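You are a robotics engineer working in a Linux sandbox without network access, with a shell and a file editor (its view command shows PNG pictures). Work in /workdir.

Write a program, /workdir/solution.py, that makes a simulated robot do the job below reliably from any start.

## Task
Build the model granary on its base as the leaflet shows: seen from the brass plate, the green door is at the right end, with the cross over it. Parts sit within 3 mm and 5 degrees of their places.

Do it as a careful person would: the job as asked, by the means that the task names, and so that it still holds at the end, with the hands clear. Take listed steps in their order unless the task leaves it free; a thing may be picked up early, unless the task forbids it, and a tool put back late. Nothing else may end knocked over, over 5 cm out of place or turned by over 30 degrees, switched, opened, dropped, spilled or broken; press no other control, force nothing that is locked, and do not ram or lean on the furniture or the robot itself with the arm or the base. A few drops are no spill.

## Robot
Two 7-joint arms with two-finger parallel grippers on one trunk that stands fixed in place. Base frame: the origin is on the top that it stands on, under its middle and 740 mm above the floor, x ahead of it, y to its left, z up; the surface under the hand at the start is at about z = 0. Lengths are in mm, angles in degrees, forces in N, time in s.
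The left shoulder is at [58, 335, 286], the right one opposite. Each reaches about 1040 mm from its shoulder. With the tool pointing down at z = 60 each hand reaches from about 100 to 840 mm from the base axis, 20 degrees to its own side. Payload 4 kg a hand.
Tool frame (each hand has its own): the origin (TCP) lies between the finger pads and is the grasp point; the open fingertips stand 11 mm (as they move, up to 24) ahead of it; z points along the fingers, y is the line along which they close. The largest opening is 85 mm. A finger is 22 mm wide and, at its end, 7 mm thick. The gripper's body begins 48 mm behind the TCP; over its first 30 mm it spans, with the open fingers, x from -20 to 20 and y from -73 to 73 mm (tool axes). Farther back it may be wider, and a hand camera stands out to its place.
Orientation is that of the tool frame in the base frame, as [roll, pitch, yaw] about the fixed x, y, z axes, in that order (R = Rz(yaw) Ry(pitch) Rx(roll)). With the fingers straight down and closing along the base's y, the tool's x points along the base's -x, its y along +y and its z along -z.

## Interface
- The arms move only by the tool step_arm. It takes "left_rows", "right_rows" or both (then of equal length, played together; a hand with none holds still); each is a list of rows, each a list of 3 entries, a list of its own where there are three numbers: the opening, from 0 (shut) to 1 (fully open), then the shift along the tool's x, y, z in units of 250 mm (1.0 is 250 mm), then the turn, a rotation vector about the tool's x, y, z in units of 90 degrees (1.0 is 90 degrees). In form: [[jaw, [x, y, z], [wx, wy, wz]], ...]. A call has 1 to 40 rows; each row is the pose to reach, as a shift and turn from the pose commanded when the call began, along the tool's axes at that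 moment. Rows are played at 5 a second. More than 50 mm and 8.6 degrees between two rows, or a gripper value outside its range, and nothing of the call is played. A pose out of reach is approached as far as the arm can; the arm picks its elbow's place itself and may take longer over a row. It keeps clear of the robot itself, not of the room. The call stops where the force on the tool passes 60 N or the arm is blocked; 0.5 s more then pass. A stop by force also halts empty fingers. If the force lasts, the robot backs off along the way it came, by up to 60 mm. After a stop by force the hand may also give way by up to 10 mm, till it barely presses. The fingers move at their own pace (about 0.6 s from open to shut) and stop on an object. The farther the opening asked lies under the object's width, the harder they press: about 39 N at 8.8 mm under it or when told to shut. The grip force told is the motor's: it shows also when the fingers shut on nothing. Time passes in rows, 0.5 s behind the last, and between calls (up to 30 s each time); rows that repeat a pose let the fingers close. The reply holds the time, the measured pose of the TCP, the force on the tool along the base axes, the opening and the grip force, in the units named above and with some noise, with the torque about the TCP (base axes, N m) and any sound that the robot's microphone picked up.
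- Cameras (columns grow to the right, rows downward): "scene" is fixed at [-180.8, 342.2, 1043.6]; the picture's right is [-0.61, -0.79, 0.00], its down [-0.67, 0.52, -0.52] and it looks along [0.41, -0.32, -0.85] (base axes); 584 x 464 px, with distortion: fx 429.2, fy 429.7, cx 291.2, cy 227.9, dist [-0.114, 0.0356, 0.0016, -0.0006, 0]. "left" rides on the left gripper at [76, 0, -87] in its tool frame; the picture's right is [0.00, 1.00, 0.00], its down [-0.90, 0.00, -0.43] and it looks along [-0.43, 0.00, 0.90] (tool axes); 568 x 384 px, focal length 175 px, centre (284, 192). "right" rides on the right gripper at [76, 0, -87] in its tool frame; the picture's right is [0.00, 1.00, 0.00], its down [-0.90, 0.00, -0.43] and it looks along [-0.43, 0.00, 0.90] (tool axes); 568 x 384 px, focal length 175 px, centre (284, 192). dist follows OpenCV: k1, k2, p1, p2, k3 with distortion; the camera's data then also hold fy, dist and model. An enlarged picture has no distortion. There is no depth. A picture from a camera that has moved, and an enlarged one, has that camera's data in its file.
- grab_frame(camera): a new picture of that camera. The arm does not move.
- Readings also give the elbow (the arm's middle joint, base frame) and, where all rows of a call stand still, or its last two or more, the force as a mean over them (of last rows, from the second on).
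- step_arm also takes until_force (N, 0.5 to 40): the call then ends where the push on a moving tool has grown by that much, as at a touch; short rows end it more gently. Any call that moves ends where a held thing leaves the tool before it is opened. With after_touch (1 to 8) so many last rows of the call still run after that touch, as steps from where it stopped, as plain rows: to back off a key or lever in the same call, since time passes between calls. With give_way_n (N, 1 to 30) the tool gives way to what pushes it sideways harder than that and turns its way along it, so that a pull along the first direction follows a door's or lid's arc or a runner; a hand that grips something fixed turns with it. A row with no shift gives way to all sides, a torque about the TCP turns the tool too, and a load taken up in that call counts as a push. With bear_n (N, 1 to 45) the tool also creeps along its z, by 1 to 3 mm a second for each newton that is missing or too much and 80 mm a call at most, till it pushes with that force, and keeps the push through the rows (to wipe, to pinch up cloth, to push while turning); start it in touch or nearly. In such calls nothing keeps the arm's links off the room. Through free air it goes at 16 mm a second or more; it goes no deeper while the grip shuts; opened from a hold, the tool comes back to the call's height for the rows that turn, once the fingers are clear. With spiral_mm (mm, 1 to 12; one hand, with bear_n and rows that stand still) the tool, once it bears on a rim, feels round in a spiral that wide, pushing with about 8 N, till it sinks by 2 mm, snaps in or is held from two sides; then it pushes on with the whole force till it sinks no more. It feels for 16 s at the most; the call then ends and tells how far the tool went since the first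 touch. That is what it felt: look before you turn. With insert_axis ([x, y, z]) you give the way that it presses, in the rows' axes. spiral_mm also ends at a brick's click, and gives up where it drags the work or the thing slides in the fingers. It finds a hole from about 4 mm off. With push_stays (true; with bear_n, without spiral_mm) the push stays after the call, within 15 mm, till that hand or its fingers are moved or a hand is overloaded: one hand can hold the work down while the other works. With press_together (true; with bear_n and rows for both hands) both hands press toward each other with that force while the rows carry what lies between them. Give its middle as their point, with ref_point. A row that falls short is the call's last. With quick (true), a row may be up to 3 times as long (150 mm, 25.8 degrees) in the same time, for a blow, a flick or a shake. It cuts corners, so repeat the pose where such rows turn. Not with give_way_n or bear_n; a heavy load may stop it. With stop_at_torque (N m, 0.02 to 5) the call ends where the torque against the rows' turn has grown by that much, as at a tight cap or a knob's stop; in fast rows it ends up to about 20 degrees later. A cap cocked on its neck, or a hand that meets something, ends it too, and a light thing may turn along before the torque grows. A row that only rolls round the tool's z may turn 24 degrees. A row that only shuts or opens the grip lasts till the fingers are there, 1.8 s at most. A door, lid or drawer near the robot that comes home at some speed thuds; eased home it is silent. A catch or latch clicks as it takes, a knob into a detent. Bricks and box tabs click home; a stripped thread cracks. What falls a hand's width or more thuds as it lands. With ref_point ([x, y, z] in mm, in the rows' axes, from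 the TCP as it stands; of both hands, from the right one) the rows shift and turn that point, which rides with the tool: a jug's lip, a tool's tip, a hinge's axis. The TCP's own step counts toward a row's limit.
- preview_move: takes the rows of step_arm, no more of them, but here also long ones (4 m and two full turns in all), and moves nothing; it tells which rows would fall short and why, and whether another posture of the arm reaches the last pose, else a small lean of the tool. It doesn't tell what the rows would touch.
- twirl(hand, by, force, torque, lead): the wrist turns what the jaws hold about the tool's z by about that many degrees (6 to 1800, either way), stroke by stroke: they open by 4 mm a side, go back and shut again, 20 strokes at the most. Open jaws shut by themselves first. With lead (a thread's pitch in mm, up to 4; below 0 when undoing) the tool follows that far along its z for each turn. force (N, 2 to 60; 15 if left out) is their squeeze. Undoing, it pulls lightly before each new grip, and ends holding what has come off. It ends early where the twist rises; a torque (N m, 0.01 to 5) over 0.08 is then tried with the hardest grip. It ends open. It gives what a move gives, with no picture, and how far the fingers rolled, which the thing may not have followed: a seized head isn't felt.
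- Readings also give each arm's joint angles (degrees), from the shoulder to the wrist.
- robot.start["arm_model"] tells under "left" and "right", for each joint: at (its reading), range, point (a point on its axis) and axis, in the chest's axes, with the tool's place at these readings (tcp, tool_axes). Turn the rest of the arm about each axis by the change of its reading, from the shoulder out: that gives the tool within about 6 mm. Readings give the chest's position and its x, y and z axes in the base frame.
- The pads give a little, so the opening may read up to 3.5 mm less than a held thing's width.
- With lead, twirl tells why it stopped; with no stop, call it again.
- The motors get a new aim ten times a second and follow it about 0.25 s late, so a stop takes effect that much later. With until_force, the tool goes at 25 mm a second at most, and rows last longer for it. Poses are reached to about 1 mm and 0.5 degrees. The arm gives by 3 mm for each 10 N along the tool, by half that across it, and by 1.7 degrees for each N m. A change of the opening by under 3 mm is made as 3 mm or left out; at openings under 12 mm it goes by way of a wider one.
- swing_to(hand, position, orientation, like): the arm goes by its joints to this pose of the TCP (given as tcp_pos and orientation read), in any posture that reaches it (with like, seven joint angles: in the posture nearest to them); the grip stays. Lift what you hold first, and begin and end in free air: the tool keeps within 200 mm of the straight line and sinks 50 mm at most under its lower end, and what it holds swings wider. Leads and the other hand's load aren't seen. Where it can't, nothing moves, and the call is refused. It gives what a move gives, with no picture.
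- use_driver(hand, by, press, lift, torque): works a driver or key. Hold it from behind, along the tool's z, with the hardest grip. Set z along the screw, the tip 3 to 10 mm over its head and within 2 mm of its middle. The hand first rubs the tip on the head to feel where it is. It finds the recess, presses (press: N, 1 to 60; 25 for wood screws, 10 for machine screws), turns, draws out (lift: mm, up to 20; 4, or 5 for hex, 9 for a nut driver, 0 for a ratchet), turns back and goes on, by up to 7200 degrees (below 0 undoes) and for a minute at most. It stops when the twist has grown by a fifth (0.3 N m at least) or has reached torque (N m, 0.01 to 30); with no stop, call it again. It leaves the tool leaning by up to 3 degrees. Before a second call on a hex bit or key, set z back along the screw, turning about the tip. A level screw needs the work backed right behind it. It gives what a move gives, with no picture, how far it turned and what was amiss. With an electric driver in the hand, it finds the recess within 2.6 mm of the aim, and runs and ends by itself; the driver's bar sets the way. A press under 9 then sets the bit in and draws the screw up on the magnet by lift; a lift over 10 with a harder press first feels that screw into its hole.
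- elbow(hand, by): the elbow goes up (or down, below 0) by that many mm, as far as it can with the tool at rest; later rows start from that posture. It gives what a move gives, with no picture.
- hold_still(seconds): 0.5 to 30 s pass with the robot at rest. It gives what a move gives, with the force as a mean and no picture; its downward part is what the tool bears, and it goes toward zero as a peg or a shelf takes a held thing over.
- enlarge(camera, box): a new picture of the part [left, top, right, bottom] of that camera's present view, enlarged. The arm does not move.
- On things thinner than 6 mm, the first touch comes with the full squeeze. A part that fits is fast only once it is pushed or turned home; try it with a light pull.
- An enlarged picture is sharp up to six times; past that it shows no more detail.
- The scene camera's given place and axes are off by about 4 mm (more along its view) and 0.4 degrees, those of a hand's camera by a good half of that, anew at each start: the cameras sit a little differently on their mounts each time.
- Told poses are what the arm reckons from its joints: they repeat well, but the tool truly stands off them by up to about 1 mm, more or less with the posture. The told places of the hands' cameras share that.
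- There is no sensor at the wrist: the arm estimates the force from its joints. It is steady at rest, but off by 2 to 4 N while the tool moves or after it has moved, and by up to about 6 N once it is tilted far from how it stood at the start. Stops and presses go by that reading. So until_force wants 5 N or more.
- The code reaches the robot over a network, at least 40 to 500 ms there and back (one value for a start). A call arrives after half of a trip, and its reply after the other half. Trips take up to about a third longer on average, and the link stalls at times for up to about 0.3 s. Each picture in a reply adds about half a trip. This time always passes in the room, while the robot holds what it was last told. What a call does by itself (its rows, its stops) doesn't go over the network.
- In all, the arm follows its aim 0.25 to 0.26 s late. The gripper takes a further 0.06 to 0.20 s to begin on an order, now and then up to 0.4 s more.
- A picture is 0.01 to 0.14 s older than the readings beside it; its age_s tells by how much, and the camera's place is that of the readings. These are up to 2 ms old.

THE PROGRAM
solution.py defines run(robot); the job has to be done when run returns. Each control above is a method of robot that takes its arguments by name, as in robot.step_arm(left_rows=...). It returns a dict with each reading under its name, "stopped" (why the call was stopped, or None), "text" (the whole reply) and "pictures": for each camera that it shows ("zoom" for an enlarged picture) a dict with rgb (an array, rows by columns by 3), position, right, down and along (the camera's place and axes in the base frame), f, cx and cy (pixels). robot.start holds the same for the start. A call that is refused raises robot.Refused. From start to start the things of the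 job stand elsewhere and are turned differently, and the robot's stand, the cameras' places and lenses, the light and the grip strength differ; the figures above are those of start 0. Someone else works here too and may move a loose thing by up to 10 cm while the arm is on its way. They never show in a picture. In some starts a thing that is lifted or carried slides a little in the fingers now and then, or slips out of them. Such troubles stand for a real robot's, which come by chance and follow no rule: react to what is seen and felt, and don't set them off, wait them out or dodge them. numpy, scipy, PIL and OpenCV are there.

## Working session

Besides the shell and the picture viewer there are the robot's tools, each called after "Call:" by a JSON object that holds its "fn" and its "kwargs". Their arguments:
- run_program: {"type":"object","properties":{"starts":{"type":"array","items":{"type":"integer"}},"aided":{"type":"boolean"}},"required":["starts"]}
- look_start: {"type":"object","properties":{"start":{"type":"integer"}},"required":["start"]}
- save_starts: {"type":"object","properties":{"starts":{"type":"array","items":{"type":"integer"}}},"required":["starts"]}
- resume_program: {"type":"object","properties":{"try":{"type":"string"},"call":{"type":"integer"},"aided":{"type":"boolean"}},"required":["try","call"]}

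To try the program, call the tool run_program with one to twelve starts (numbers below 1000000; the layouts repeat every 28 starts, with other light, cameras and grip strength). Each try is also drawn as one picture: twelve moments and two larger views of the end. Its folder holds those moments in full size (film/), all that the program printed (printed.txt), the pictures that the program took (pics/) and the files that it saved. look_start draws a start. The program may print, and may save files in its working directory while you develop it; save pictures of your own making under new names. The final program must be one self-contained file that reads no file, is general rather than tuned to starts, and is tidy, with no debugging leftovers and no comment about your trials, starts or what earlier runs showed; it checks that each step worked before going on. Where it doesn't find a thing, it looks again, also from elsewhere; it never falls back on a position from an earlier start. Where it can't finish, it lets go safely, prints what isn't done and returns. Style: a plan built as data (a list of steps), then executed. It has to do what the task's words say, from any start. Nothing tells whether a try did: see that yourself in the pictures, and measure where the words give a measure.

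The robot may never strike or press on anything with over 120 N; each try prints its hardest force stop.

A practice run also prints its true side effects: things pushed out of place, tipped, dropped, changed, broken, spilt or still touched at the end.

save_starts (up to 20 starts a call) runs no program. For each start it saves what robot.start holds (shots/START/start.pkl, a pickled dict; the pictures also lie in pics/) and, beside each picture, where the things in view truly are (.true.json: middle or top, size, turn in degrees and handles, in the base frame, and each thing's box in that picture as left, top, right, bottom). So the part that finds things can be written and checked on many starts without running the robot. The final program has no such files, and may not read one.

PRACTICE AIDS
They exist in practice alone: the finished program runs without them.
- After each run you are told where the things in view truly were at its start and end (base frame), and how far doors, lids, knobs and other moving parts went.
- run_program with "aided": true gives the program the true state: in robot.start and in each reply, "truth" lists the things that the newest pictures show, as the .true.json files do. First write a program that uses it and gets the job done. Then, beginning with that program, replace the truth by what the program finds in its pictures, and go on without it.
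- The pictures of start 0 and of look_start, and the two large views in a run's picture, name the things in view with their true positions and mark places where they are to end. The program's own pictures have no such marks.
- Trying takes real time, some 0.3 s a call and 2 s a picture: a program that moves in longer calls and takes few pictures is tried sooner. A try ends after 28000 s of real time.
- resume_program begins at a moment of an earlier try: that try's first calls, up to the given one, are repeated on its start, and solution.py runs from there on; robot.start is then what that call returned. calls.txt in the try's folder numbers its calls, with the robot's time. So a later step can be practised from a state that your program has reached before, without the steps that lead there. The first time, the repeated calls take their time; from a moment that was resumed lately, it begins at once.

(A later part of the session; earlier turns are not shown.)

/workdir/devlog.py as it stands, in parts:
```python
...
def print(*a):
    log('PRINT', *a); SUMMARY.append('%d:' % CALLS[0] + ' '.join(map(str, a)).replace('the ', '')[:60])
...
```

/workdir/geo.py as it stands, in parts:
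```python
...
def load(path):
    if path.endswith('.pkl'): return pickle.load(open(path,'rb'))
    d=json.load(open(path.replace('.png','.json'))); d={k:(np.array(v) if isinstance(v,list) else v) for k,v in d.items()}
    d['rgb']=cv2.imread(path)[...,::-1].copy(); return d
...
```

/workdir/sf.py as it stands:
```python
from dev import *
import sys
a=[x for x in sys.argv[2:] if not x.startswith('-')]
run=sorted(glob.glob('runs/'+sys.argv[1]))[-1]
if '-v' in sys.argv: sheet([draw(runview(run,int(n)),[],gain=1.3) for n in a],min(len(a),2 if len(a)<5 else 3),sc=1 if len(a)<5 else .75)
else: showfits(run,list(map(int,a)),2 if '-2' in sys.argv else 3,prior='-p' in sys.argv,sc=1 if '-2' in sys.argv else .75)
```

Call:
{"fn": "run_program", "kwargs": {"starts": [0,1,2,3,11,15], "aided": true}}

```text
start 0: the program ran to its end; ended at 965 s after 792 calls; force stops 0; side effects: none; picture: runs/016_start0/film.png
truly, at the start (base frame, mm): granary base middle [363.0, -229.0, 11.0], turned -79.0 degrees; granary pillar middle [488.0, 283.0, 39.0], turned 127.0 degrees; pillar capstone middle [379.0, -24.0, 6.0], turned -75.0 degrees; granary pillar middle [445.0, 216.0, 39.0], turned 11.0 degrees; pillar capstone middle [106.0, 88.0, 6.0], turned -123.0 degrees; granary pillar middle [159.0, -126.0, 39.0], turned 101.0 degrees; pillar capstone middle [261.0, 164.0, 6.0], turned -109.0 degrees; granary pillar middle [209.0, -108.0, 39.0], turned 5.0 degrees; pillar capstone middle [381.0, 266.0, 6.0], turned 114.0 degrees; granary pillar middle [370.0, 34.0, 39.0], turned 52.0 degrees; pillar capstone middle [346.0, 172.0, 6.0], turned 77.0 degrees; granary pillar middle [215.0, -262.0, 39.0], turned 179.0 degrees; pillar capstone middle [193.0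, 309.0, 6.0], turned 24.0 degrees; granary floor middle [243.0, -530.0, 19.0], turned 25.0 degrees; door gable middle [478.0, -477.0, 59.0], turned 86.0 degrees; plain gable middle [474.0, -532.0, 59.0], turned -94.0 degrees
truly, at the end (base frame, mm): granary base middle [363.0, -229.0, 11.0], turned -79.0 degrees; granary pillar middle [407.0, -300.0, 50.0], turned -168.0 degrees; pillar capstone middle [321.0, -157.0, 73.0], turned 160.0 degrees; granary pillar middle [350.0, -310.0, 50.0], turned 11.0 degrees; pillar capstone middle [393.0, -223.0, 73.0], turned -53.0 degrees; granary pillar middle [321.0, -157.0, 50.0], turned -169.0 degrees; pillar capstone middle [349.0, -310.0, 73.0], turned 20.0 degrees; granary pillar middle [378.0, -146.0, 50.0], turned -78.0 degrees; pillar capstone middle [379.0, -146.0, 73.0], turned -162.0 degrees; granary pillar middle [335.0, -233.0, 50.0], turned -168.0 degrees; pillar capstone middle [408.0, -299.0, 73.0], turned 38.0 degrees; granary floor middle [365.0, -227.0, 97.0], turned 101.0 degrees; door gable middle [385.0, -330.0, 133.0], turned -80.0 degrees; plain gable middle [345.0, -125.0, 133.0], turned 102.0 degrees; roof cross middle [385.0, -329.0, 227.0], turned -79.0 degrees; roof pinnacle middle [345.0, -125.0, 224.0], turned -79.0 degrees
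built 20 t 965 309:capstone 2: capstone slipped out of fingers | 449:capstone 6: right arm finds no way to [193. 310.  55.] | 453:capstone 6: right arm finds no way to [193. 310.  55.] | 545:door gable: door gable sits askew | 661:back wall: wall does not go in | 678:back wall: wall sits askew

start 1: the program ran to its end; ended at 264 s after 191 calls; force stops 0; side effects: hg pillar4 is still touched; picture: runs/016_start1/film.png
truly, at the start (base frame, mm): granary base middle [215.0, -184.0, 11.0], turned -90.0 degrees; granary pillar middle [246.0, 438.0, 39.0], turned -46.0 degrees; pillar capstone middle [363.0, -87.0, 6.0], turned -143.0 degrees; granary pillar middle [341.0, -164.0, 39.0], turned 14.0 degrees; pillar capstone middle [343.0, 68.0, 6.0], turned -17.0 degrees; granary pillar middle [450.0, 35.0, 39.0], turned 97.0 degrees; pillar capstone middle [83.0, 229.0, 6.0], turned -89.0 degrees; granary pillar middle [7.0, 182.0, 39.0], turned -142.0 degrees; pillar capstone middle [300.0, 199.0, 6.0], turned 113.0 degrees; granary pillar middle [433.0, -64.0, 39.0], turned -142.0 degrees; pillar capstone middle [357.0, 396.0, 6.0], turned 156.0 degrees; granary pillar middle [141.0, 411.0, 39.0], turned 80.0 degrees; pillar capstone middle [258.0, 266.0, 6.0], turned 22.0 degrees; granary floor middle [252.0, -508.0, 19.0], turned -75.0 degrees; door gable middle [467.0, -346.0, 59.0], turned 101.0 degrees; plain gable middle [478.0, -401.0, 59.0], turned -79.0 degrees
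truly, at the end (base frame, mm): granary base middle [215.0, -184.0, 11.0], turned -90.0 degrees; granary pillar middle [246.0, 438.0, 39.0], turned -46.0 degrees; pillar capstone middle [363.0, -87.0, 6.0], turned -143.0 degrees; granary pillar middle [186.0, -106.0, 51.0], turned 0.0 degrees; pillar capstone middle [343.0, 68.0, 6.0], turned -17.0 degrees; granary pillar middle [187.0, -184.0, 51.0], turned 91.0 degrees; granary pillar middle [7.0, 182.0, 73.0], turned -143.0 degrees; pillar capstone middle [300.0, 199.0, 6.0], turned 113.0 degrees; granary pillar middle [245.0, -106.0, 51.0], turned 180.0 degrees; pillar capstone middle [357.0, 396.0, 6.0], turned 156.0 degrees; granary pillar middle [141.0, 411.0, 39.0], turned 80.0 degrees; pillar capstone middle [258.0, 266.0, 6.0], turned 22.0 degrees; granary floor middle [252.0, -508.0, 19.0], turned -75.0 degrees; door gable middle [467.0, -346.0, 59.0], turned 101.0 degrees; plain gable middle [478.0, -401.0, 59.0], turned -79.0 degrees; roof cross middle [394.0, -180.0, 30.0], turned -73.0 degrees
built 3 t 263 170:pillar 4: right arm finds no way to [  9. 229. 140.] | 191:pillar 4: left arm finds no way to [ 213. -149.  112.] | 191:pillar 4: left arm finds no way to [ 290. -185.  112.] | 191:pillar 4: left arm finds no way to [ 244. -231.  112.] | 191:GAVE UP pillar 4 is not in place

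start 2: the program ran to its end; ended at 327 s after 255 calls; force stops 0; side effects: none; picture: runs/016_start2/film.png
truly, at the start (base frame, mm): granary base middle [334.0, 200.0, 11.0], turned -102.0 degrees; granary pillar middle [211.0, 158.0, 39.0], turned -51.0 degrees; pillar capstone middle [360.0, 637.0, 6.0], turned 67.0 degrees; granary pillar middle [216.0, 759.0, 39.0], turned 72.0 degrees; pillar capstone middle [385.0, 741.0, 6.0], turned -137.0 degrees; granary pillar middle [241.0, 282.0, 39.0], turned -55.0 degrees; pillar capstone middle [512.0, 630.0, 6.0], turned -16.0 degrees; granary pillar middle [473.0, 236.0, 39.0], turned -69.0 degrees; pillar capstone middle [430.0, 577.0, 6.0], turned -103.0 degrees; granary pillar middle [542.0, 269.0, 39.0], turned -166.0 degrees; pillar capstone middle [496.0, 766.0, 6.0], turned 91.0 degrees; granary pillar middle [528.0, 192.0, 39.0], turned -140.0 degrees; pillar capstone middle [215.0, 515.0, 6.0], turned 14.0 degrees; granary floor middle [153.0, -139.0, 19.0], turned -127.0 degrees; door gable middle [377.0, -87.0, 59.0], turned 71.0 degrees; plain gable middle [359.0, -140.0, 59.0], turned -109.0 degrees
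truly, at the end (base frame, mm): granary base middle [334.0, 200.0, 11.0], turned -102.0 degrees; granary pillar middle [307.0, 206.0, 51.0], turned -12.0 degrees; pillar capstone middle [360.0, 637.0, 6.0], turned 67.0 degrees; granary pillar middle [290.0, 130.0, 51.0], turned 167.0 degrees; pillar capstone middle [385.0, 741.0, 6.0], turned -137.0 degrees; granary pillar middle [200.0, 331.0, 10.0], turned 146.0 degrees; pillar capstone middle [512.0, 630.0, 6.0], turned -16.0 degrees; granary pillar middle [324.0, 283.0, 51.0], turned 168.0 degrees; pillar capstone middle [430.0, 577.0, 6.0], turned -103.0 degrees; granary pillar middle [380.0, 270.0, 51.0], turned 78.0 degrees; pillar capstone middle [496.0, 766.0, 6.0], turned 91.0 degrees; granary pillar middle [364.0, 194.0, 51.0], turned -12.0 degrees; pillar capstone middle [215.0, 515.0, 6.0], turned 14.0 degrees; granary floor middle [153.0, -139.0, 19.0], turned -127.0 degrees; door gable middle [377.0, -87.0, 59.0], turned 71.0 degrees; plain gable middle [359.0, -140.0, 59.0], turned -109.0 degrees
built 5 t 326 89:pillar 1: pillar slipped out of fingers | 255:pillar 6: no pillar can be brought to its place | 255:pillar 6: no pillar can be brought to its place | 255:pillar 6: no pillar can be brought to its place | 255:pillar 6: no pillar can be brought to its place | 255:GAVE UP pillar 6 is not in place

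start 3: the program ran to its end; ended at 912 s after 721 calls; force stops 0; side effects: hg spire is still touched; picture: runs/016_start3/film.png
truly, at the start (base frame, mm): granary base middle [335.0, 65.0, 11.0], turned -17.0 degrees; granary pillar middle [239.0, 644.0, 39.0], turned -105.0 degrees; pillar capstone middle [212.0, 312.0, 6.0], turned 84.0 degrees; granary pillar middle [210.0, 241.0, 39.0], turned -150.0 degrees; pillar capstone middle [420.0, 696.0, 6.0], turned 161.0 degrees; granary pillar middle [386.0, 288.0, 39.0], turned 166.0 degrees; pillar capstone middle [292.0, 641.0, 6.0], turned -91.0 degrees; granary pillar middle [164.0, 167.0, 39.0], turned 91.0 degrees; pillar capstone middle [421.0, 382.0, 6.0], turned 162.0 degrees; granary pillar middle [332.0, 226.0, 39.0], turned 65.0 degrees; pillar capstone middle [452.0, 499.0, 6.0], turned 134.0 degrees; granary pillar middle [200.0, 573.0, 39.0], turned 119.0 degrees; pillar capstone middle [448.0, 585.0, 6.0], turned -158.0 degrees; granary floor middle [110.0, -136.0, 19.0], turned -111.0 degrees; door gable middle [352.0, -143.0, 59.0], turned 80.0 degrees; plain gable middle [342.0, -198.0, 59.0], turned -100.0 degrees
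truly, at the end (base frame, mm): granary base middle [335.0, 65.0, 11.0], turned -17.0 degrees; granary pillar middle [419.0, 70.0, 50.0], turned 163.0 degrees; pillar capstone middle [252.0, 62.0, 73.0], turned 35.0 degrees; pillar capstone middle [419.0, 71.0, 73.0], turned 9.0 degrees; granary pillar middle [344.0, 93.0, 50.0], turned -17.0 degrees; pillar capstone middle [401.0, 15.0, 73.0], turned -93.0 degrees; pillar capstone middle [269.0, 117.0, 73.0], turned 144.0 degrees; granary pillar middle [269.0, 117.0, 50.0], turned -107.0 degrees; pillar capstone middle [326.0, 38.0, 73.0], turned -3.0 degrees; pillar capstone middle [345.0, 93.0, 73.0], turned 110.0 degrees; granary floor middle [335.0, 66.0, 97.0], turned 162.0 degrees; door gable middle [434.0, 34.0, 133.0], turned -18.0 degrees; plain gable middle [235.0, 99.0, 133.0], turned 162.0 degrees; roof cross middle [433.0, 34.0, 227.0], turned 162.0 degrees; roof pinnacle middle [238.0, 98.0, 255.0], turned -109.0 degrees; slatted wall middle [348.0, 102.0, 124.0], turned 162.0 degrees
built 19 t 912 682:pinnacle: pinnacle does not go in | 695:pinnacle: pinnacle does not go in | 708:pinnacle: pinnacle does not go in | 721:pinnacle: pinnacle does not go in | 721:GAVE UP pinnacle is not in place

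start 11: the program ran to its end; ended at 500 s after 298 calls; force stops 0; side effects: none; picture: runs/016_start11/film.png
truly, at the start (base frame, mm): granary base middle [279.0, -260.0, 11.0], turned -80.0 degrees; granary pillar middle [305.0, 170.0, 39.0], turned 62.0 degrees; pillar capstone middle [20.0, -207.0, 6.0], turned -5.0 degrees; granary pillar middle [310.0, 45.0, 39.0], turned -25.0 degrees; pillar capstone middle [11.0, 142.0, 6.0], turned 23.0 degrees; granary pillar middle [305.0, -75.0, 39.0], turned -92.0 degrees; pillar capstone middle [239.0, 165.0, 6.0], turned 109.0 degrees; granary pillar middle [141.0, 110.0, 39.0], turned 174.0 degrees; pillar capstone middle [444.0, 217.0, 6.0], turned 69.0 degrees; pillar capstone middle [-26.0, -82.0, 6.0], turned -87.0 degrees; granary pillar middle [324.0, 274.0, 39.0], turned -41.0 degrees; pillar capstone middle [213.0, 285.0, 6.0], turned 61.0 degrees; granary floor middle [250.0, -543.0, 19.0], turned -81.0 degrees; door gable middle [384.0, -506.0, 59.0], turned 82.0 degrees; plain gable middle [376.0, -561.0, 59.0], turned -98.0 degrees; roof cross middle [454.0, -168.0, 30.0], turned -153.0 degrees
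truly, at the end (base frame, mm): granary base middle [279.0, -260.0, 11.0], turned -80.0 degrees; granary pillar middle [265.0, -342.0, 51.0], turned 100.0 degrees; pillar capstone middle [237.0, -187.0, 74.0], turned -145.0 degrees; granary pillar middle [250.0, -265.0, 51.0], turned -79.0 degrees; pillar capstone middle [11.0, 142.0, 6.0], turned 23.0 degrees; granary pillar middle [294.0, -177.0, 51.0], turned 101.0 degrees; pillar capstone middle [239.0, 165.0, 6.0], turned 109.0 degrees; granary pillar middle [308.0, -254.0, 51.0], turned 100.0 degrees; pillar capstone middle [444.0, 217.0, 6.0], turned 69.0 degrees; granary pillar middle [237.0, -188.0, 51.0], turned 100.0 degrees; pillar capstone middle [-26.0, -82.0, 6.0], turned -87.0 degrees; granary pillar middle [322.0, -331.0, 51.0], turned 11.0 degrees; pillar capstone middle [213.0, 285.0, 6.0], turned 61.0 degrees; granary floor middle [250.0, -543.0, 19.0], turned -81.0 degrees; door gable middle [384.0, -506.0, 59.0], turned 82.0 degrees; plain gable middle [376.0, -561.0, 59.0], turned -98.0 degrees
built 7 t 500 264:capstone 1: left arm finds no way to [  19. -207.   56.] | 295:capstone 2: left arm finds no way to [ -62. -118.   72.] | 296:capstone 2: left arm finds no way to [ -62. -118.   72.] | 297:capstone 2: left arm finds no way to [ -62. -118.   72.] | 298:capstone 2: left arm finds no way to [ -62. -118.   72.] | 298:GAVE UP capstone 2 is not in place

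start 15: the program ran to its end; ended at 551 s after 319 calls; force stops 0; side effects: none; picture: runs/016_start15/film.png
truly, at the start (base frame, mm): granary base middle [334.0, 31.0, 11.0], turned -95.0 degrees; granary pillar middle [537.0, 62.0, 39.0], turned 29.0 degrees; pillar capstone middle [576.0, 461.0, 6.0], turned -15.0 degrees; granary pillar middle [299.0, 607.0, 39.0], turned 129.0 degrees; pillar capstone middle [546.0, 559.0, 6.0], turned 47.0 degrees; granary pillar middle [501.0, -32.0, 39.0], turned -147.0 degrees; pillar capstone middle [232.0, 410.0, 6.0], turned 65.0 degrees; granary pillar middle [167.0, 32.0, 39.0], turned -48.0 degrees; granary pillar middle [413.0, 290.0, 39.0], turned -74.0 degrees; pillar capstone middle [247.0, 495.0, 6.0], turned 47.0 degrees; granary pillar middle [148.0, 365.0, 39.0], turned 136.0 degrees; pillar capstone middle [302.0, 405.0, 6.0], turned 159.0 degrees; granary floor middle [145.0, -174.0, 19.0], turned -180.0 degrees; door gable middle [403.0, -205.0, 59.0], turned 85.0 degrees; plain gable middle [397.0, -261.0, 59.0], turned -95.0 degrees; roof cross middle [316.0, -168.0, 30.0], turned 158.0 degrees
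truly, at the end (base frame, mm): granary base middle [334.0, 31.0, 11.0], turned -95.0 degrees; granary pillar middle [371.0, 106.0, 51.0], turned 175.0 degrees; pillar capstone middle [576.0, 461.0, 6.0], turned -15.0 degrees; granary pillar middle [358.0, -49.0, 51.0], turned 176.0 degrees; pillar capstone middle [546.0, 559.0, 6.0], turned 47.0 degrees; granary pillar middle [306.0, 33.0, 51.0], turned -5.0 degrees; pillar capstone middle [232.0, 410.0, 6.0], turned 65.0 degrees; granary pillar middle [312.0, 111.0, 51.0], turned -5.0 degrees; pillar capstone middle [79.0, 227.0, 6.0], turned 177.0 degrees; granary pillar middle [364.0, 29.0, 51.0], turned 175.0 degrees; pillar capstone middle [247.0, 495.0, 6.0], turned 47.0 degrees; granary pillar middle [300.0, -44.0, 51.0], turned -5.0 degrees; pillar capstone middle [302.0, 405.0, 6.0], turned 159.0 degrees; granary floor middle [145.0, -174.0, 19.0], turned -180.0 degrees; door gable middle [403.0, -205.0, 59.0], turned 85.0 degrees; plain gable middle [397.0, -261.0, 59.0], turned -95.0 degrees
built 6 t 551 91:pillar 1: pillar slipped out of fingers | 175:pillar 3: right arm finds no way to [501. -32. 123.] | 306:capstone 1: right arm finds no way to [ 44. 191.  71.] | 311:capstone 1: right arm finds no way to [ 79. 227.  56.] | 312:capstone 1: right arm finds no way to [115. 191.  71.] | 319:capstone 1: right arm finds no way to [ 80. 226.  57.] | 319:GAVE UP capstone 1 is not in place
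```

View /workdir/runs/016_start0/film.png

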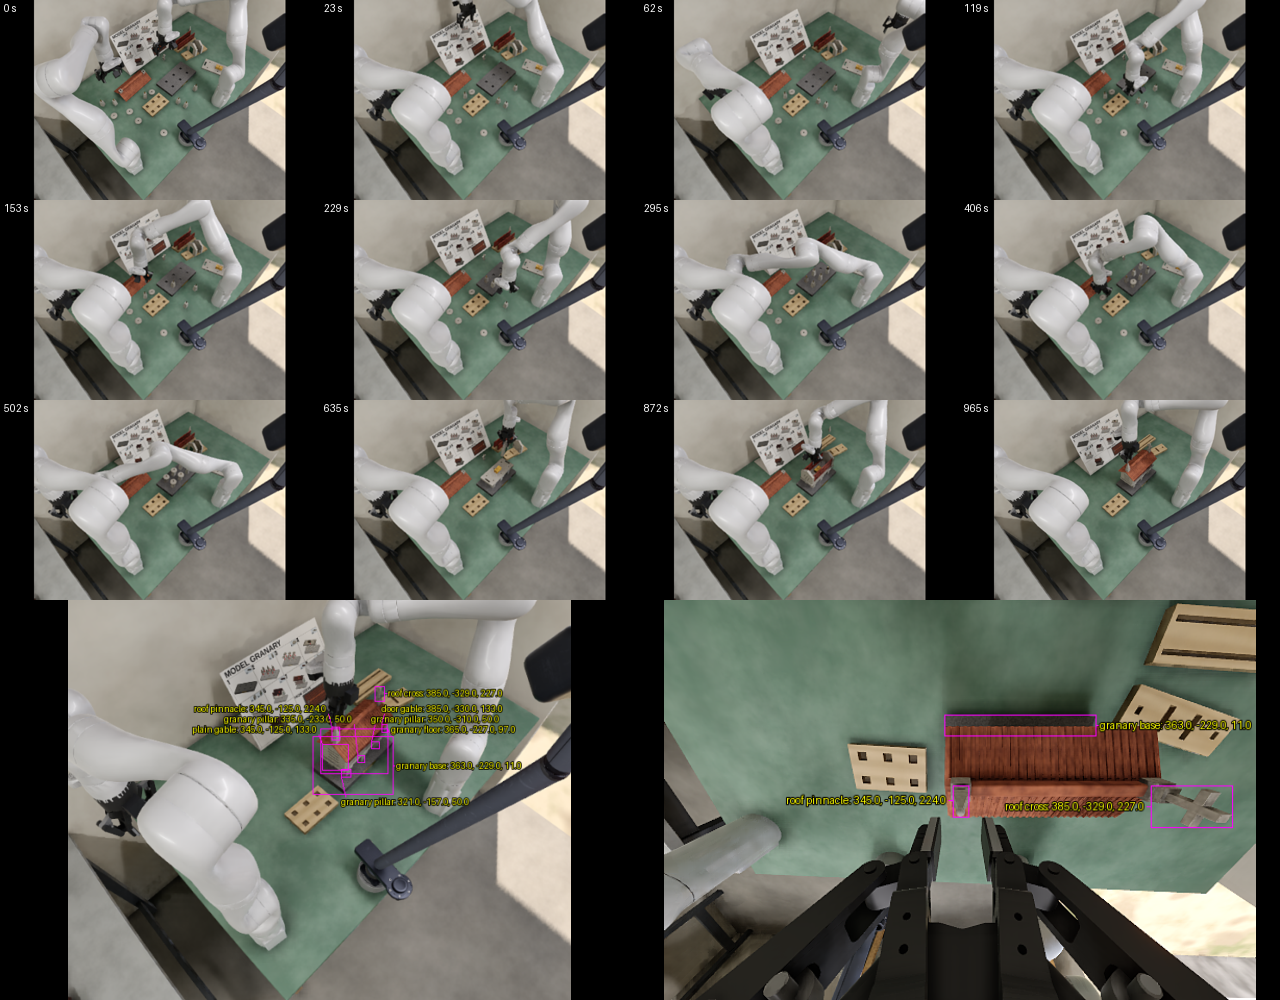

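```bash
cd /workdir; awk '/STEP capstone 6/{f=1} f' runs/016_start0/log.txt | cut -c1-230 | grep -v "jaw\|home_in" | head -150
```

```text
[445 519s] STEP capstone 6
[445 519s]  pick capstone [193.   309.58   0.  ] right cost 6.0 tilt 0 width 41.9
[449 527s] PRINT capstone 6: the right arm finds no way to [193. 310.  55.]
[449 527s] STEP capstone 6
[449 527s]  pick capstone [193.   309.58   0.  ] right cost 9.0 tilt 0 width 41.9
[453 538s] PRINT capstone 6: the right arm finds no way to [193. 310.  55.]
[453 538s] STEP capstone 6
[453 538s]  pick capstone [193.   309.58   0.  ] right cost 12.0 tilt 0 width 41.9
[461 557s]    fit#72 measure capstone moved [ 0.12 -0.28  0.77  0.    0.   -0.15] su 0.71 n 182
[463 560s]    descend short 0.0 err [-0.22 -0.6   0.31  0.14  0.42  0.13] F [-0.8  0.8  0.6]
[467 563s]    fit#73 measure_load capstone moved [ 0.74 -0.37 -1.32  0.01  0.21 -0.01] su 0.75 n 112
[473 570s]    fit#74 measure pillar moved [ 0.38  0.31  0.33 -0.    0.    0.12] su 0.72 n 103
[474 570s]    fit#75 measure_load capstone moved [ 0.18 -0.04  0.19 -0.08 -0.17 -0.02] su 0.55 n 113
[480 578s]    descend short 0.0 err [ 0.06  0.11 -0.6  -0.1   0.04 -0.04] F [-1.6  0.2 -0.1]
[481 579s]    descend short 0.0 err [ 0.66  0.41  2.    0.04  0.06 -0.04] F [-2.5 -0.1  5. ]
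[482 579s]    fit#76 measure_load capstone moved [ 0.02 -0.07  0.15 -0.12 -0.02  0.02] su 0.54 n 113
[485 582s]    fit#77 measure capstone moved [-0.12  0.07  0.33  0.02  0.   -0.03] su 0.77 n 100
[485 582s]  placed capstone 6 off [ 0.64  0.06  1.76 -0.11 -0.16 -0.1 ] in base [78.36 30.35 70.1 ]
[485 582s] STEP floor
[485 582s]  pick floor [ 244.29 -529.53    0.  ] right cost 0.6 tilt 0 width 47.0
[492 589s]    fit#78 measure floor moved [-0.38 -0.45  0.13  0.    0.   -0.02] su 0.81 n 607
[495 593s]    descend short 0.0 err [ 0.19  0.38 -0.06 -0.22  0.   -0.21] F [-0.9  1.1  1.7]
[499 596s]    fit#79 measure_load floor moved [-0.01  0.08  0.16  0.34 -0.01  0.15] su 0.74 n 207
[505 602s]    fit#80 measure base moved [ 0.31  0.09 -0.22  0.    0.    0.03] su 0.66 n 155
[506 602s]    fit#81 measure_load floor moved [-0.14  0.08 -0.1  -0.04  0.03  0.03] su 0.64 n 207
[509 608s]    descend short 0.0 err [-0.13  0.15  1.15  0.01  0.04  0.31] F [ 0.6  0.  -1.1]
[510 608s]    descend short 0.0 err [-0.13  0.25  2.15  0.01  0.04  0.31] F [ 1.  -0.4  0.4]
[511 608s]    fit#82 measure_load floor moved [-0.01  0.04  0.06  0.05 -0.06 -0.01] su 0.57 n 207
[514 611s]    fit#83 measure floor moved [-0.46  0.13 -0.04 -0.12  0.17  0.04] su 0.76 n 225
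[514 611s]  placed floor off [-0.29  0.43  1.37  0.04  0.01  0.29] in base [-0.48 -0.2  79.27]
[514 611s] STEP door gable
[514 611s]  pick door gable [ 479.13 -476.04   16.6 ] right cost 0.2 tilt 0 width 16.0
[522 622s]    fit#84 measure door gable moved [-0.36 -0.58 -0.64  0.    0.    0.27] su 0.71 n 374
[525 626s]    descend short 0.0 err [-0.47  0.02 -0.3  -0.11 -0.19 -0.23] F [-0.4 -0.7  1.6]
[529 630s]    fit#85 measure_load door gable moved [-0.4   0.08  1.35  0.32 -0.06  0.07] su 0.68 n 179
[536 639s]    fit#86 measure floor moved [ 0.01 -0.09  0.39 -0.   -0.    0.05] su 0.71 n 424
[537 639s]    fit#87 measure_load door gable moved [ 0.63  0.09 -1.18 -0.26  0.2   0.22] su 0.42 n 169
[539 643s]    step_arm STOP stopped in row 10 (right hand): the force on the tool changed by as much as was asked; the commanded pose now  []
[539 643s]    descend short 5.6 err [ 0.69  0.25  5.58 -0.09  0.27 -0.02] F [-1.5  1.4  0.1]
[540 643s]    fit#88 measure_load door gable moved [-0.27 -0.08 -2.06  0.18  0.48  0.27] su 0.46 n 172
[541 660s]    BEAR {'stopped': None, "right joints allow a turn about the tool's z of": [270.0, -170.0], 'the right tool went since the first touch': [2.3, -1.8, -0.1]}
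[542 660s]    fit#89 measure_load door gable moved [ 1.26  0.24 -1.77  0.45 -2.01 -0.36] su 0.51 n 175
[545 663s]    fit#90 measure door gable moved [-0.25  0.71  0.1  -0.6   0.18 -0.16] su 0.53 n 171
[545 663s] PRINT door gable: the door gable sits askew
[545 663s] STEP door gable
[545 663s]  pick door gable [ 387.69 -329.39   92.35] right cost 0.0 tilt 2 width 16.0
[552 668s]    fit#91 measure door gable moved [-0.47 -0.08 -0.67  0.    0.   -0.05] su 0.57 n 357
[556 672s]    descend short 0.0 err [0.3  0.16 0.14 0.29 0.19 0.08] F [-1.5  0.3  1.6]
[560 676s]    fit#92 measure_load door gable moved [-0.4  -0.09  0.56 -0.28 -0.18 -0.12] su 0.47 n 175
[566 679s]    fit#93 measure floor moved [ 0.42 -0.31 -0.11 -0.   -0.    0.63] su 0.72 n 421
[567 679s]    fit#94 measure_load door gable moved [-0.66 -0.18 -0.37 -0.13  0.44 -0.06] su 0.49 n 172
[569 683s]    descend short 0.0 err [-0.15  0.26  2.03  0.18 -0.22 -0.  ] F [-2.3 -0.4  3.1]
[570 684s]    descend short 0.0 err [ 0.15  0.26  2.43  0.13 -0.44  0.1 ] F [-3.3 -0.5  5.3]
[571 684s]    fit#95 measure_load door gable moved [-1.17 -0.28 -0.58 -0.28  1.38  0.16] su 0.56 n 173
[574 687s]    fit#96 measure door gable moved [ 0.39  0.06 -0.38  0.13 -0.58 -0.22] su 0.64 n 175
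[574 687s]  placed door gable off [ 0.34  0.41  0.47  0.08  0.17 -0.02] in base [103.45   2.32  92.01]
[574 687s] STEP plain gable
[574 687s]  pick plain gable [ 475.08 -531.89   16.6 ] right cost 0.1 tilt 0 width 16.0
[581 693s]    fit#97 measure plain gable moved [-0.77 -0.24 -0.37  0.    0.    0.14] su 0.64 n 373
[584 697s]    descend short 0.0 err [ 0.19  0.43 -0.06  0.01  0.2  -0.1 ] F [0.7 0.6 1.5]
[588 700s]    fit#98 measure_load plain gable moved [-0.09 -0.07  0.71 -0.35 -0.15  0.03] su 0.70 n 178
[595 711s]    fit#99 measure floor moved [-0.28 -0.38  0.42  0.    0.    0.02] su 0.60 n 426
[596 711s]    fit#100 measure_load plain gable moved [ 0.01  0.03  0.09  0.03 -0.04 -0.08] su 0.60 n 174
[598 715s]    descend short 0.0 err [ 0.56 -0.01 -0.4  -0.16  0.1  -0.01] F [-0.7 -0.9 -1.7]
[599 716s]    descend short 0.0 err [ 0.66 -0.01  0.1  -0.14  0.   -0.01] F [-0.6 -1.  -0.6]
[600 716s]    fit#101 measure_load plain gable moved [ 0.03 -0.    0.29 -0.02 -0.18  0.09] su 0.62 n 175
[603 719s]    fit#102 measure plain gable moved [ 0.06 -0.    0.21  0.1   0.04 -0.07] su 0.70 n 174
[603 719s]  placed plain gable off [ 0.81 -0.22  0.05 -0.06 -0.14 -0.06] in base [-103.09   -1.25   92.01]
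[603 719s] STEP front wall
[603 719s]  pick wall [ 578.52 -507.72    6.7 ] right cost 0.0 tilt 0 width 6.1
[610 727s]    fit#103 measure wall moved [-0.72  0.7  -0.33  0.    0.   -0.  ] su 0.87 n 167
[612 730s]    descend short 0.0 err [-0.1   0.01 -0.73 -0.1  -0.01  0.11] F [-0.9 -0.5  1.4]
[616 733s]    fit#104 measure_load wall moved [ 0.04 -0.37 -0.59 -0.46 -0.1   0.17] su 0.77 n 72
[623 744s]    fit#105 measure door gable moved [ 0.01 -0.4  -0.31  0.   -0.    0.1 ] su 0.69 n 337
[623 744s]    fit#106 measure plain gable moved [ 0.23 -0.04 -0.01 -0.    0.    0.09] su 0.60 n 176
[624 744s]    fit#107 measure_load wall moved [-0.03  0.19 -0.54  0.56  0.18 -0.  ] su 0.82 n 68
[626 748s]    descend short 0.0 err [ 0.08  0.32 -0.22 -0.09  0.19  0.15] F [-0.2 -0.4  0.1]
[627 754s]    descend short 0.0 err [ 0.68 -0.38  1.88  0.5   0.3   0.15] F [-1.3 -1.2  5.2]
[628 754s]    fit#108 measure_load wall moved [ 0.22 -0.98  0.05  1.32  0.39 -0.12] su 0.81 n 68
[631 756s]    fit#109 measure wall moved [ 0.02  0.01 -0.09  0.05  0.03  0.03] su 0.90 n 89
[631 756s]  placed front wall off [ 0.91 -0.96  1.    1.77  0.53  0.01] in base [  2.17 -36.76  92.86]
[631 756s] STEP back wall
[631 756s]  pick wall [ 618.14 -502.22    6.7 ] right cost 0.0 tilt 0 width 6.1
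[639 766s]    fit#110 measure wall moved [-0.84  0.39 -0.29  0.    0.    0.02] su 0.86 n 169
[641 769s]    descend short 0.0 err [-0.09  0.73 -0.47 -0.13  0.18 -0.01] F [-1.2  0.7 -0.1]
[645 772s]    fit#111 measure_load wall moved [ 0.02 -0.29 -0.47 -0.33 -0.11  0.17] su 0.80 n 67
[651 778s]    fit#112 measure door gable moved [-0.13  0.92 -0.49  0.   -0.   -0.03] su 0.47 n 118
[651 778s]    fit#113 measure plain gable moved [-0.07  0.55 -0.74 -0.    0.    0.13] su 0.69 n 281
[652 778s]    fit#114 measure_load wall moved [-0.03  0.   -0.28 -0.03 -0.14 -0.08] su 0.79 n 66
[656 784s]    descend short 0.0 err [ 0.16 -0.35  0.84  0.04  0.31 -0.03] F [-0.9  0.6  0.7]
[657 790s]    step_arm STOP stopped in row 26 (right hand): the force on the tool changed by as much as was asked; the commanded pose now  []
[657 790s]    descend short 7.4 err [-0.34 -0.15  7.44 -0.27 -0.16 -0.03] F [-0.6 -0.6  2.8]
[658 790s]    fit#115 measure_load wall moved [-0.02 -0.1  -0.36 -0.26 -0.22  0.11] su 0.68 n 65
[659 807s]    BEAR {'stopped': None, "right joints allow a turn about the tool's z of": [340.0, -170.0], 'the right tool went since the first touch': [1.1, -0.8, -1.1]}
[660 807s]    fit#116 measure_load wall moved [-0.01  0.05 -0.32 -0.6  -0.13 -0.53] su 0.68 n 66
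[661 810s] PRINT back wall: the wall does not go in
[661 810s] STEP back wall
[667 815s]    fit#117 measure door gable moved [ 0.09 -0.43  0.37  0.   -0.   -0.55] su 0.48 n 134
[667 815s]    fit#118 measure plain gable moved [ 0.98  0.21 -0.16  0.    0.   -0.52] su 0.69 n 296
[668 815s]    fit#119 measure_load wall moved [ 0.21 -1.08 -0.75  0.67  0.09  0.27] su 0.72 n 65
[671 820s]    descend short 0.0 err [-0.13 -0.27  0.82  0.38 -0.03  0.03] F [-1.3 -0.2  1. ]
[672 826s]    step_arm STOP stopped in row 26 (right hand): the force on the tool changed by as much as was asked; the commanded pose now  []
[672 826s]    descend short 4.9 err [-0.53  0.63  4.82  0.18 -0.07  0.03] F [-1.6  1.1  2.6]
[673 826s]    fit#120 measure_load wall moved [-0.08  0.44 -0.32 -1.49 -0.25 -0.  ] su 0.73 n 64
[674 843s]    BEAR {'stopped': None, "right joints allow a turn about the tool's z of": [340.0, -170.0], 'the right tool went since the first touch': [-0.1, -2.4, -0.8]}
[675 843s]    fit#121 measure_load wall moved [-0.    0.1  -0.35 -0.73 -0.09 -0.24] su 0.79 n 65
[678 846s]    fit#122 measure wall moved [ 0.41 -1.08 -0.11  0.73  0.36 -0.  ] su 0.83 n 91
[678 846s] PRINT back wall: the wall sits askew
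[678 846s] STEP back wall
[678 846s]  pick wall [ 403.   -222.17   93.05] right cost 0.0 tilt 1 width 6.1
[685 850s]    fit#123 measure wall moved [-0.13 -0.17 -0.15 -0.    0.    0.04] su 0.79 n 207
[688 854s]    descend short 0.0 err [-0.08 -0.06 -0.36 -0.15  0.09 -0.41] F [-1.4  0.5  0.6]
[692 857s]    fit#124 measure_load wall moved [-0.05  0.05 -0.12 -0.32 -0.25  0.11] su 0.82 n 66
[698 862s]    fit#125 measure door gable moved [-0.13  0.25 -0.2   0.   -0.   -0.31] su 0.48 n 131
[698 862s]    fit#126 measure plain gable moved [-0.36  1.01 -0.4  -0.    0.    0.57] su 0.70 n 292
[699 862s]    fit#127 measure_load wall moved [-0.01 -0.06 -0.42 -0.2  -0.12 -0.01] su 0.83 n 66
[701 866s]    descend short 0.0 err [ 0.08 -0.02 -0.24 -0.2   0.09  0.04] F [-1.7 -0.3  0.7]
[702 872s]    descend short 0.0 err [-0.12  1.28  2.36 -0.69 -0.    0.04] F [-2.   1.2  6.5]
[703 872s]    fit#128 measure_load wall moved [-0.12  0.5  -0.2  -1.23 -0.33 -0.1 ] su 0.80 n 65
[706 875s]    fit#129 measure wall moved [-0.19  0.13 -0.11  0.11 -0.16  0.11] su 0.84 n 91
[706 875s]  placed back wall off [ 0.1   1.16  1.31 -1.73 -0.55 -0.05] in base [-2.36 39.47 92.36]
[706 875s] STEP roof
[706 875s]  pick roof [504.12  43.19   0.  ] right cost 0.0 tilt 0 width 13.8
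[713 882s]    fit#130 measure roof moved [-0.37 -0.19  1.26  0.    0.   -0.01] su 0.78 n 432
[715 884s]    descend short 0.0 err [-0.06 -0.79 -0.43 -0.14  0.18  0.1 ] F [-1.   1.   0.8]
[719 887s]    fit#131 measure_load roof moved [-0.12 -0.08  0.66  0.15 -0.26  0.  ] su 0.77 n 202
[725 894s]    fit#132 measure door gable moved [-0.08  0.26 -0.1   0.   -0.   -0.  ] su 0.42 n 57
[725 894s]    fit#133 measure plain gable moved [ 0.08  0.08 -0.04  0.    0.    0.06] su 0.71 n 87
[726 894s]    fit#134 measure_load roof moved [-0.12 -0.05 -0.08  0.02  0.16  0.02] su 0.80 n 201
[728 898s]    descend short 0.0 err [ 0.14 -0.04 -0.19 -0.12  0.35 -0.1 ] F [-0.7  0.  -2.5]
[729 900s]    descend short 0.0 err [-0.36  0.16  2.11 -0.1   0.25 -0.1 ] F [-3.1  0.8  3.3]
[730 900s]    fit#135 measure_load roof moved [0.02 0.06 0.05 0.05 0.01 0.01] su 0.79 n 201
[733 903s]    fit#136 measure roof moved [ 0.42  0.1  -0.19  0.28 -0.26 -0.05] su 0.82 n 225
[733 903s]  placed roof off [-0.07  0.38  1.03  0.33  0.03 -0.22] in base [ -1.33   1.09 151.1 ]
[733 903s] STEP cross
[733 903s]  pick cross [ 557.93 -267.27    0.  ] right cost 0.0 tilt 0 width 7.9
[740 910s]    fit#137 measure cross moved [-1.13 -0.31 -0.25  0.    0.   -0.91] su 0.63 n 248
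[742 913s]    descend short 0.0 err [-0.5  -0.03 -0.73 -0.02  0.1   0.08] F [-1.5 -0.2  0.2]
[746 916s]    fit#138 measure_load cross moved [-0.04 -0.32  0.77 -0.43 -0.33  0.38] su 0.73 n 99
[752 923s]    fit#139 measure roof moved [ 0.34  0.15 -0.   -0.    0.   -0.06] su 0.54 n 477
[753 923s]    fit#140 measure_load cross moved [ 0.05  0.04  0.27  0.01  0.29 -0.07] su 0.65 n 101
[756 928s]    descend short 0.0 err [ 0.09 -0.27  0.44  0.06 -0.11 -0.04] F [-1.   1.1  0.1]
[757 929s]    descend short 0.0 err [-0.11 -0.17  0.24  0.06 -0.11 -0.04] F [-1.3  0.9 -0.1]
[758 929s]    fit#141 measure_load cross moved [ 0.02  0.02 -0.11  0.02 -0.14 -0.06] su 0.68 n 101
[761 931s]    fit#142 measure cross moved [ 0.12 -0.34 -0.01 -0.14  0.38 -0.33] su 0.63 n 118
[761 931s]  placed cross off [ 0.48 -0.48 -0.65 -0.04 -0.04 -0.52] in base [103.14   2.52 197.55]
[761 931s] STEP pinnacle
[761 931s]  pick pinnacle [ 682.16 -645.28    0.  ] right cost 1.2 tilt 0 width 16.1
[768 939s]    fit#143 measure pinnacle moved [-0.68  0.11  0.12  0.    0.    0.23] su 0.63 n 242
[771 944s]    descend short 0.0 err [-0.59 -0.23 -0.25  0.25  0.13  0.07] F [-1.7  0.2 -0.5]
```

```bash
cd /workdir; python sf.py 016_start0 85 86 87 88 89 90 ; head -c 900 shots/0/pics/*scene.true.json
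```

```text
{"time_s": 0.0, "things": [{"name": "granary base", "centre": [363.0, -229.0, 11.0], "size": [270.0, 141.0, 22.0], "yaw": -79.0, "tilt": 0, "foot_top_z": [0.0, 22.0], "box": [284, 142, 377, 225]}, {"name": "granary pillar", "centre": [488.0, 283.0, 39.0], "size": [22.0, 22.0, 77.0], "yaw": 127.0, "tilt": 0, "foot_top_z": [0.0, 77.0], "box": [152, 231, 165, 248]}, {"name": "pillar capstone", "centre": [379.0, -24.0, 6.0], "size": [42.0, 40.0, 11.0], "yaw": -75.0, "tilt": 0, "foot_top_z": [0.0, 11.0], "box": [266, 207, 281, 221]}, {"name": "granary pillar", "centre": [445.0, 216.0, 39.0], "size": [22.0, 22.0, 77.0], "yaw": 11.0, "tilt": 0, "foot_top_z": [0.0, 77.0], "box": [181, 229, 195, 246]}, {"name": "pillar capstone", "centre": [106.0, 88.0, 6.0], "size": [42.0, 40.0, 11.0], "yaw": -123.0, "tilt": 0, "foot_top_z": [0.0, 11.0], "box": [293, 300, 310, 316]}, {"name": "granary pillar", "
```

View /workdir/v/a.png

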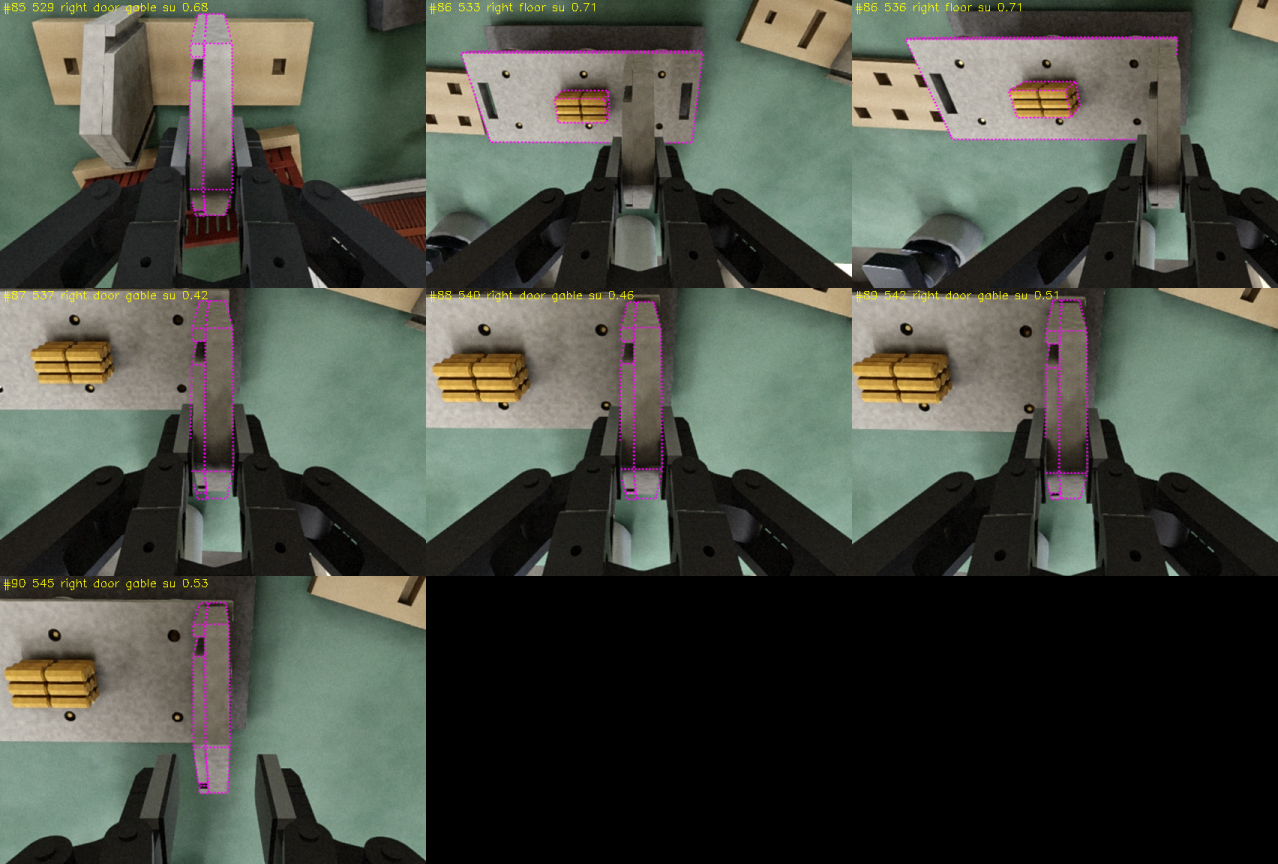

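```bash
cd /workdir; python - <<'E'
import json,glob,collections
S=collections.defaultdict(collections.Counter)
for f in glob.glob('shots/*/pics/*.true.json')+glob.glob('runs/*/**/*.true.json',recursive=True):
    for t in json.load(open(f))['things']:
        if t.get('tilt',0)==0: S[t['name']][(tuple(t['size']),tuple(t.get('foot_top_z',())))]+=1
for k,v in S.items(): print(k,v.most_common(3))
E
ls runs/016_start0 runs/016_start0/film; python sf.py 016_start0 112 115 116 122 129 -2
```

```text
granary base [(((270.0, 141.0, 22.0), (0.0, 22.0)), 84)]
granary pillar [(((22.0, 22.0, 77.0), (0.0, 77.0)), 489)]
pillar capstone [(((42.0, 40.0, 11.0), (0.0, 11.0)), 498)]
granary floor [(((232.0, 100.0, 37.0), (0.0, 37.0)), 84)]
door gable [(((16.0, 94.0, 104.0), (7.0, 111.0)), 84)]
plain gable [(((16.0, 94.0, 104.0), (7.0, 111.0)), 84)]
roof cross [(((16.0, 34.0, 60.0), (0.0, 60.0)), 9)]
runs/016_start0:
calls.txt
film
film.png
fits.pkl
log.txt
pics
printed.txt
replies.txt
solution.py
start.pkl
states
views

runs/016_start0/film:
00_0s.png
01_23s.png
02_62s.png
03_119s.png
04_153s.png
05_229s.png
06_295s.png
07_406s.png
08_502s.png
09_635s.png
10_872s.png
11_965s.png
```

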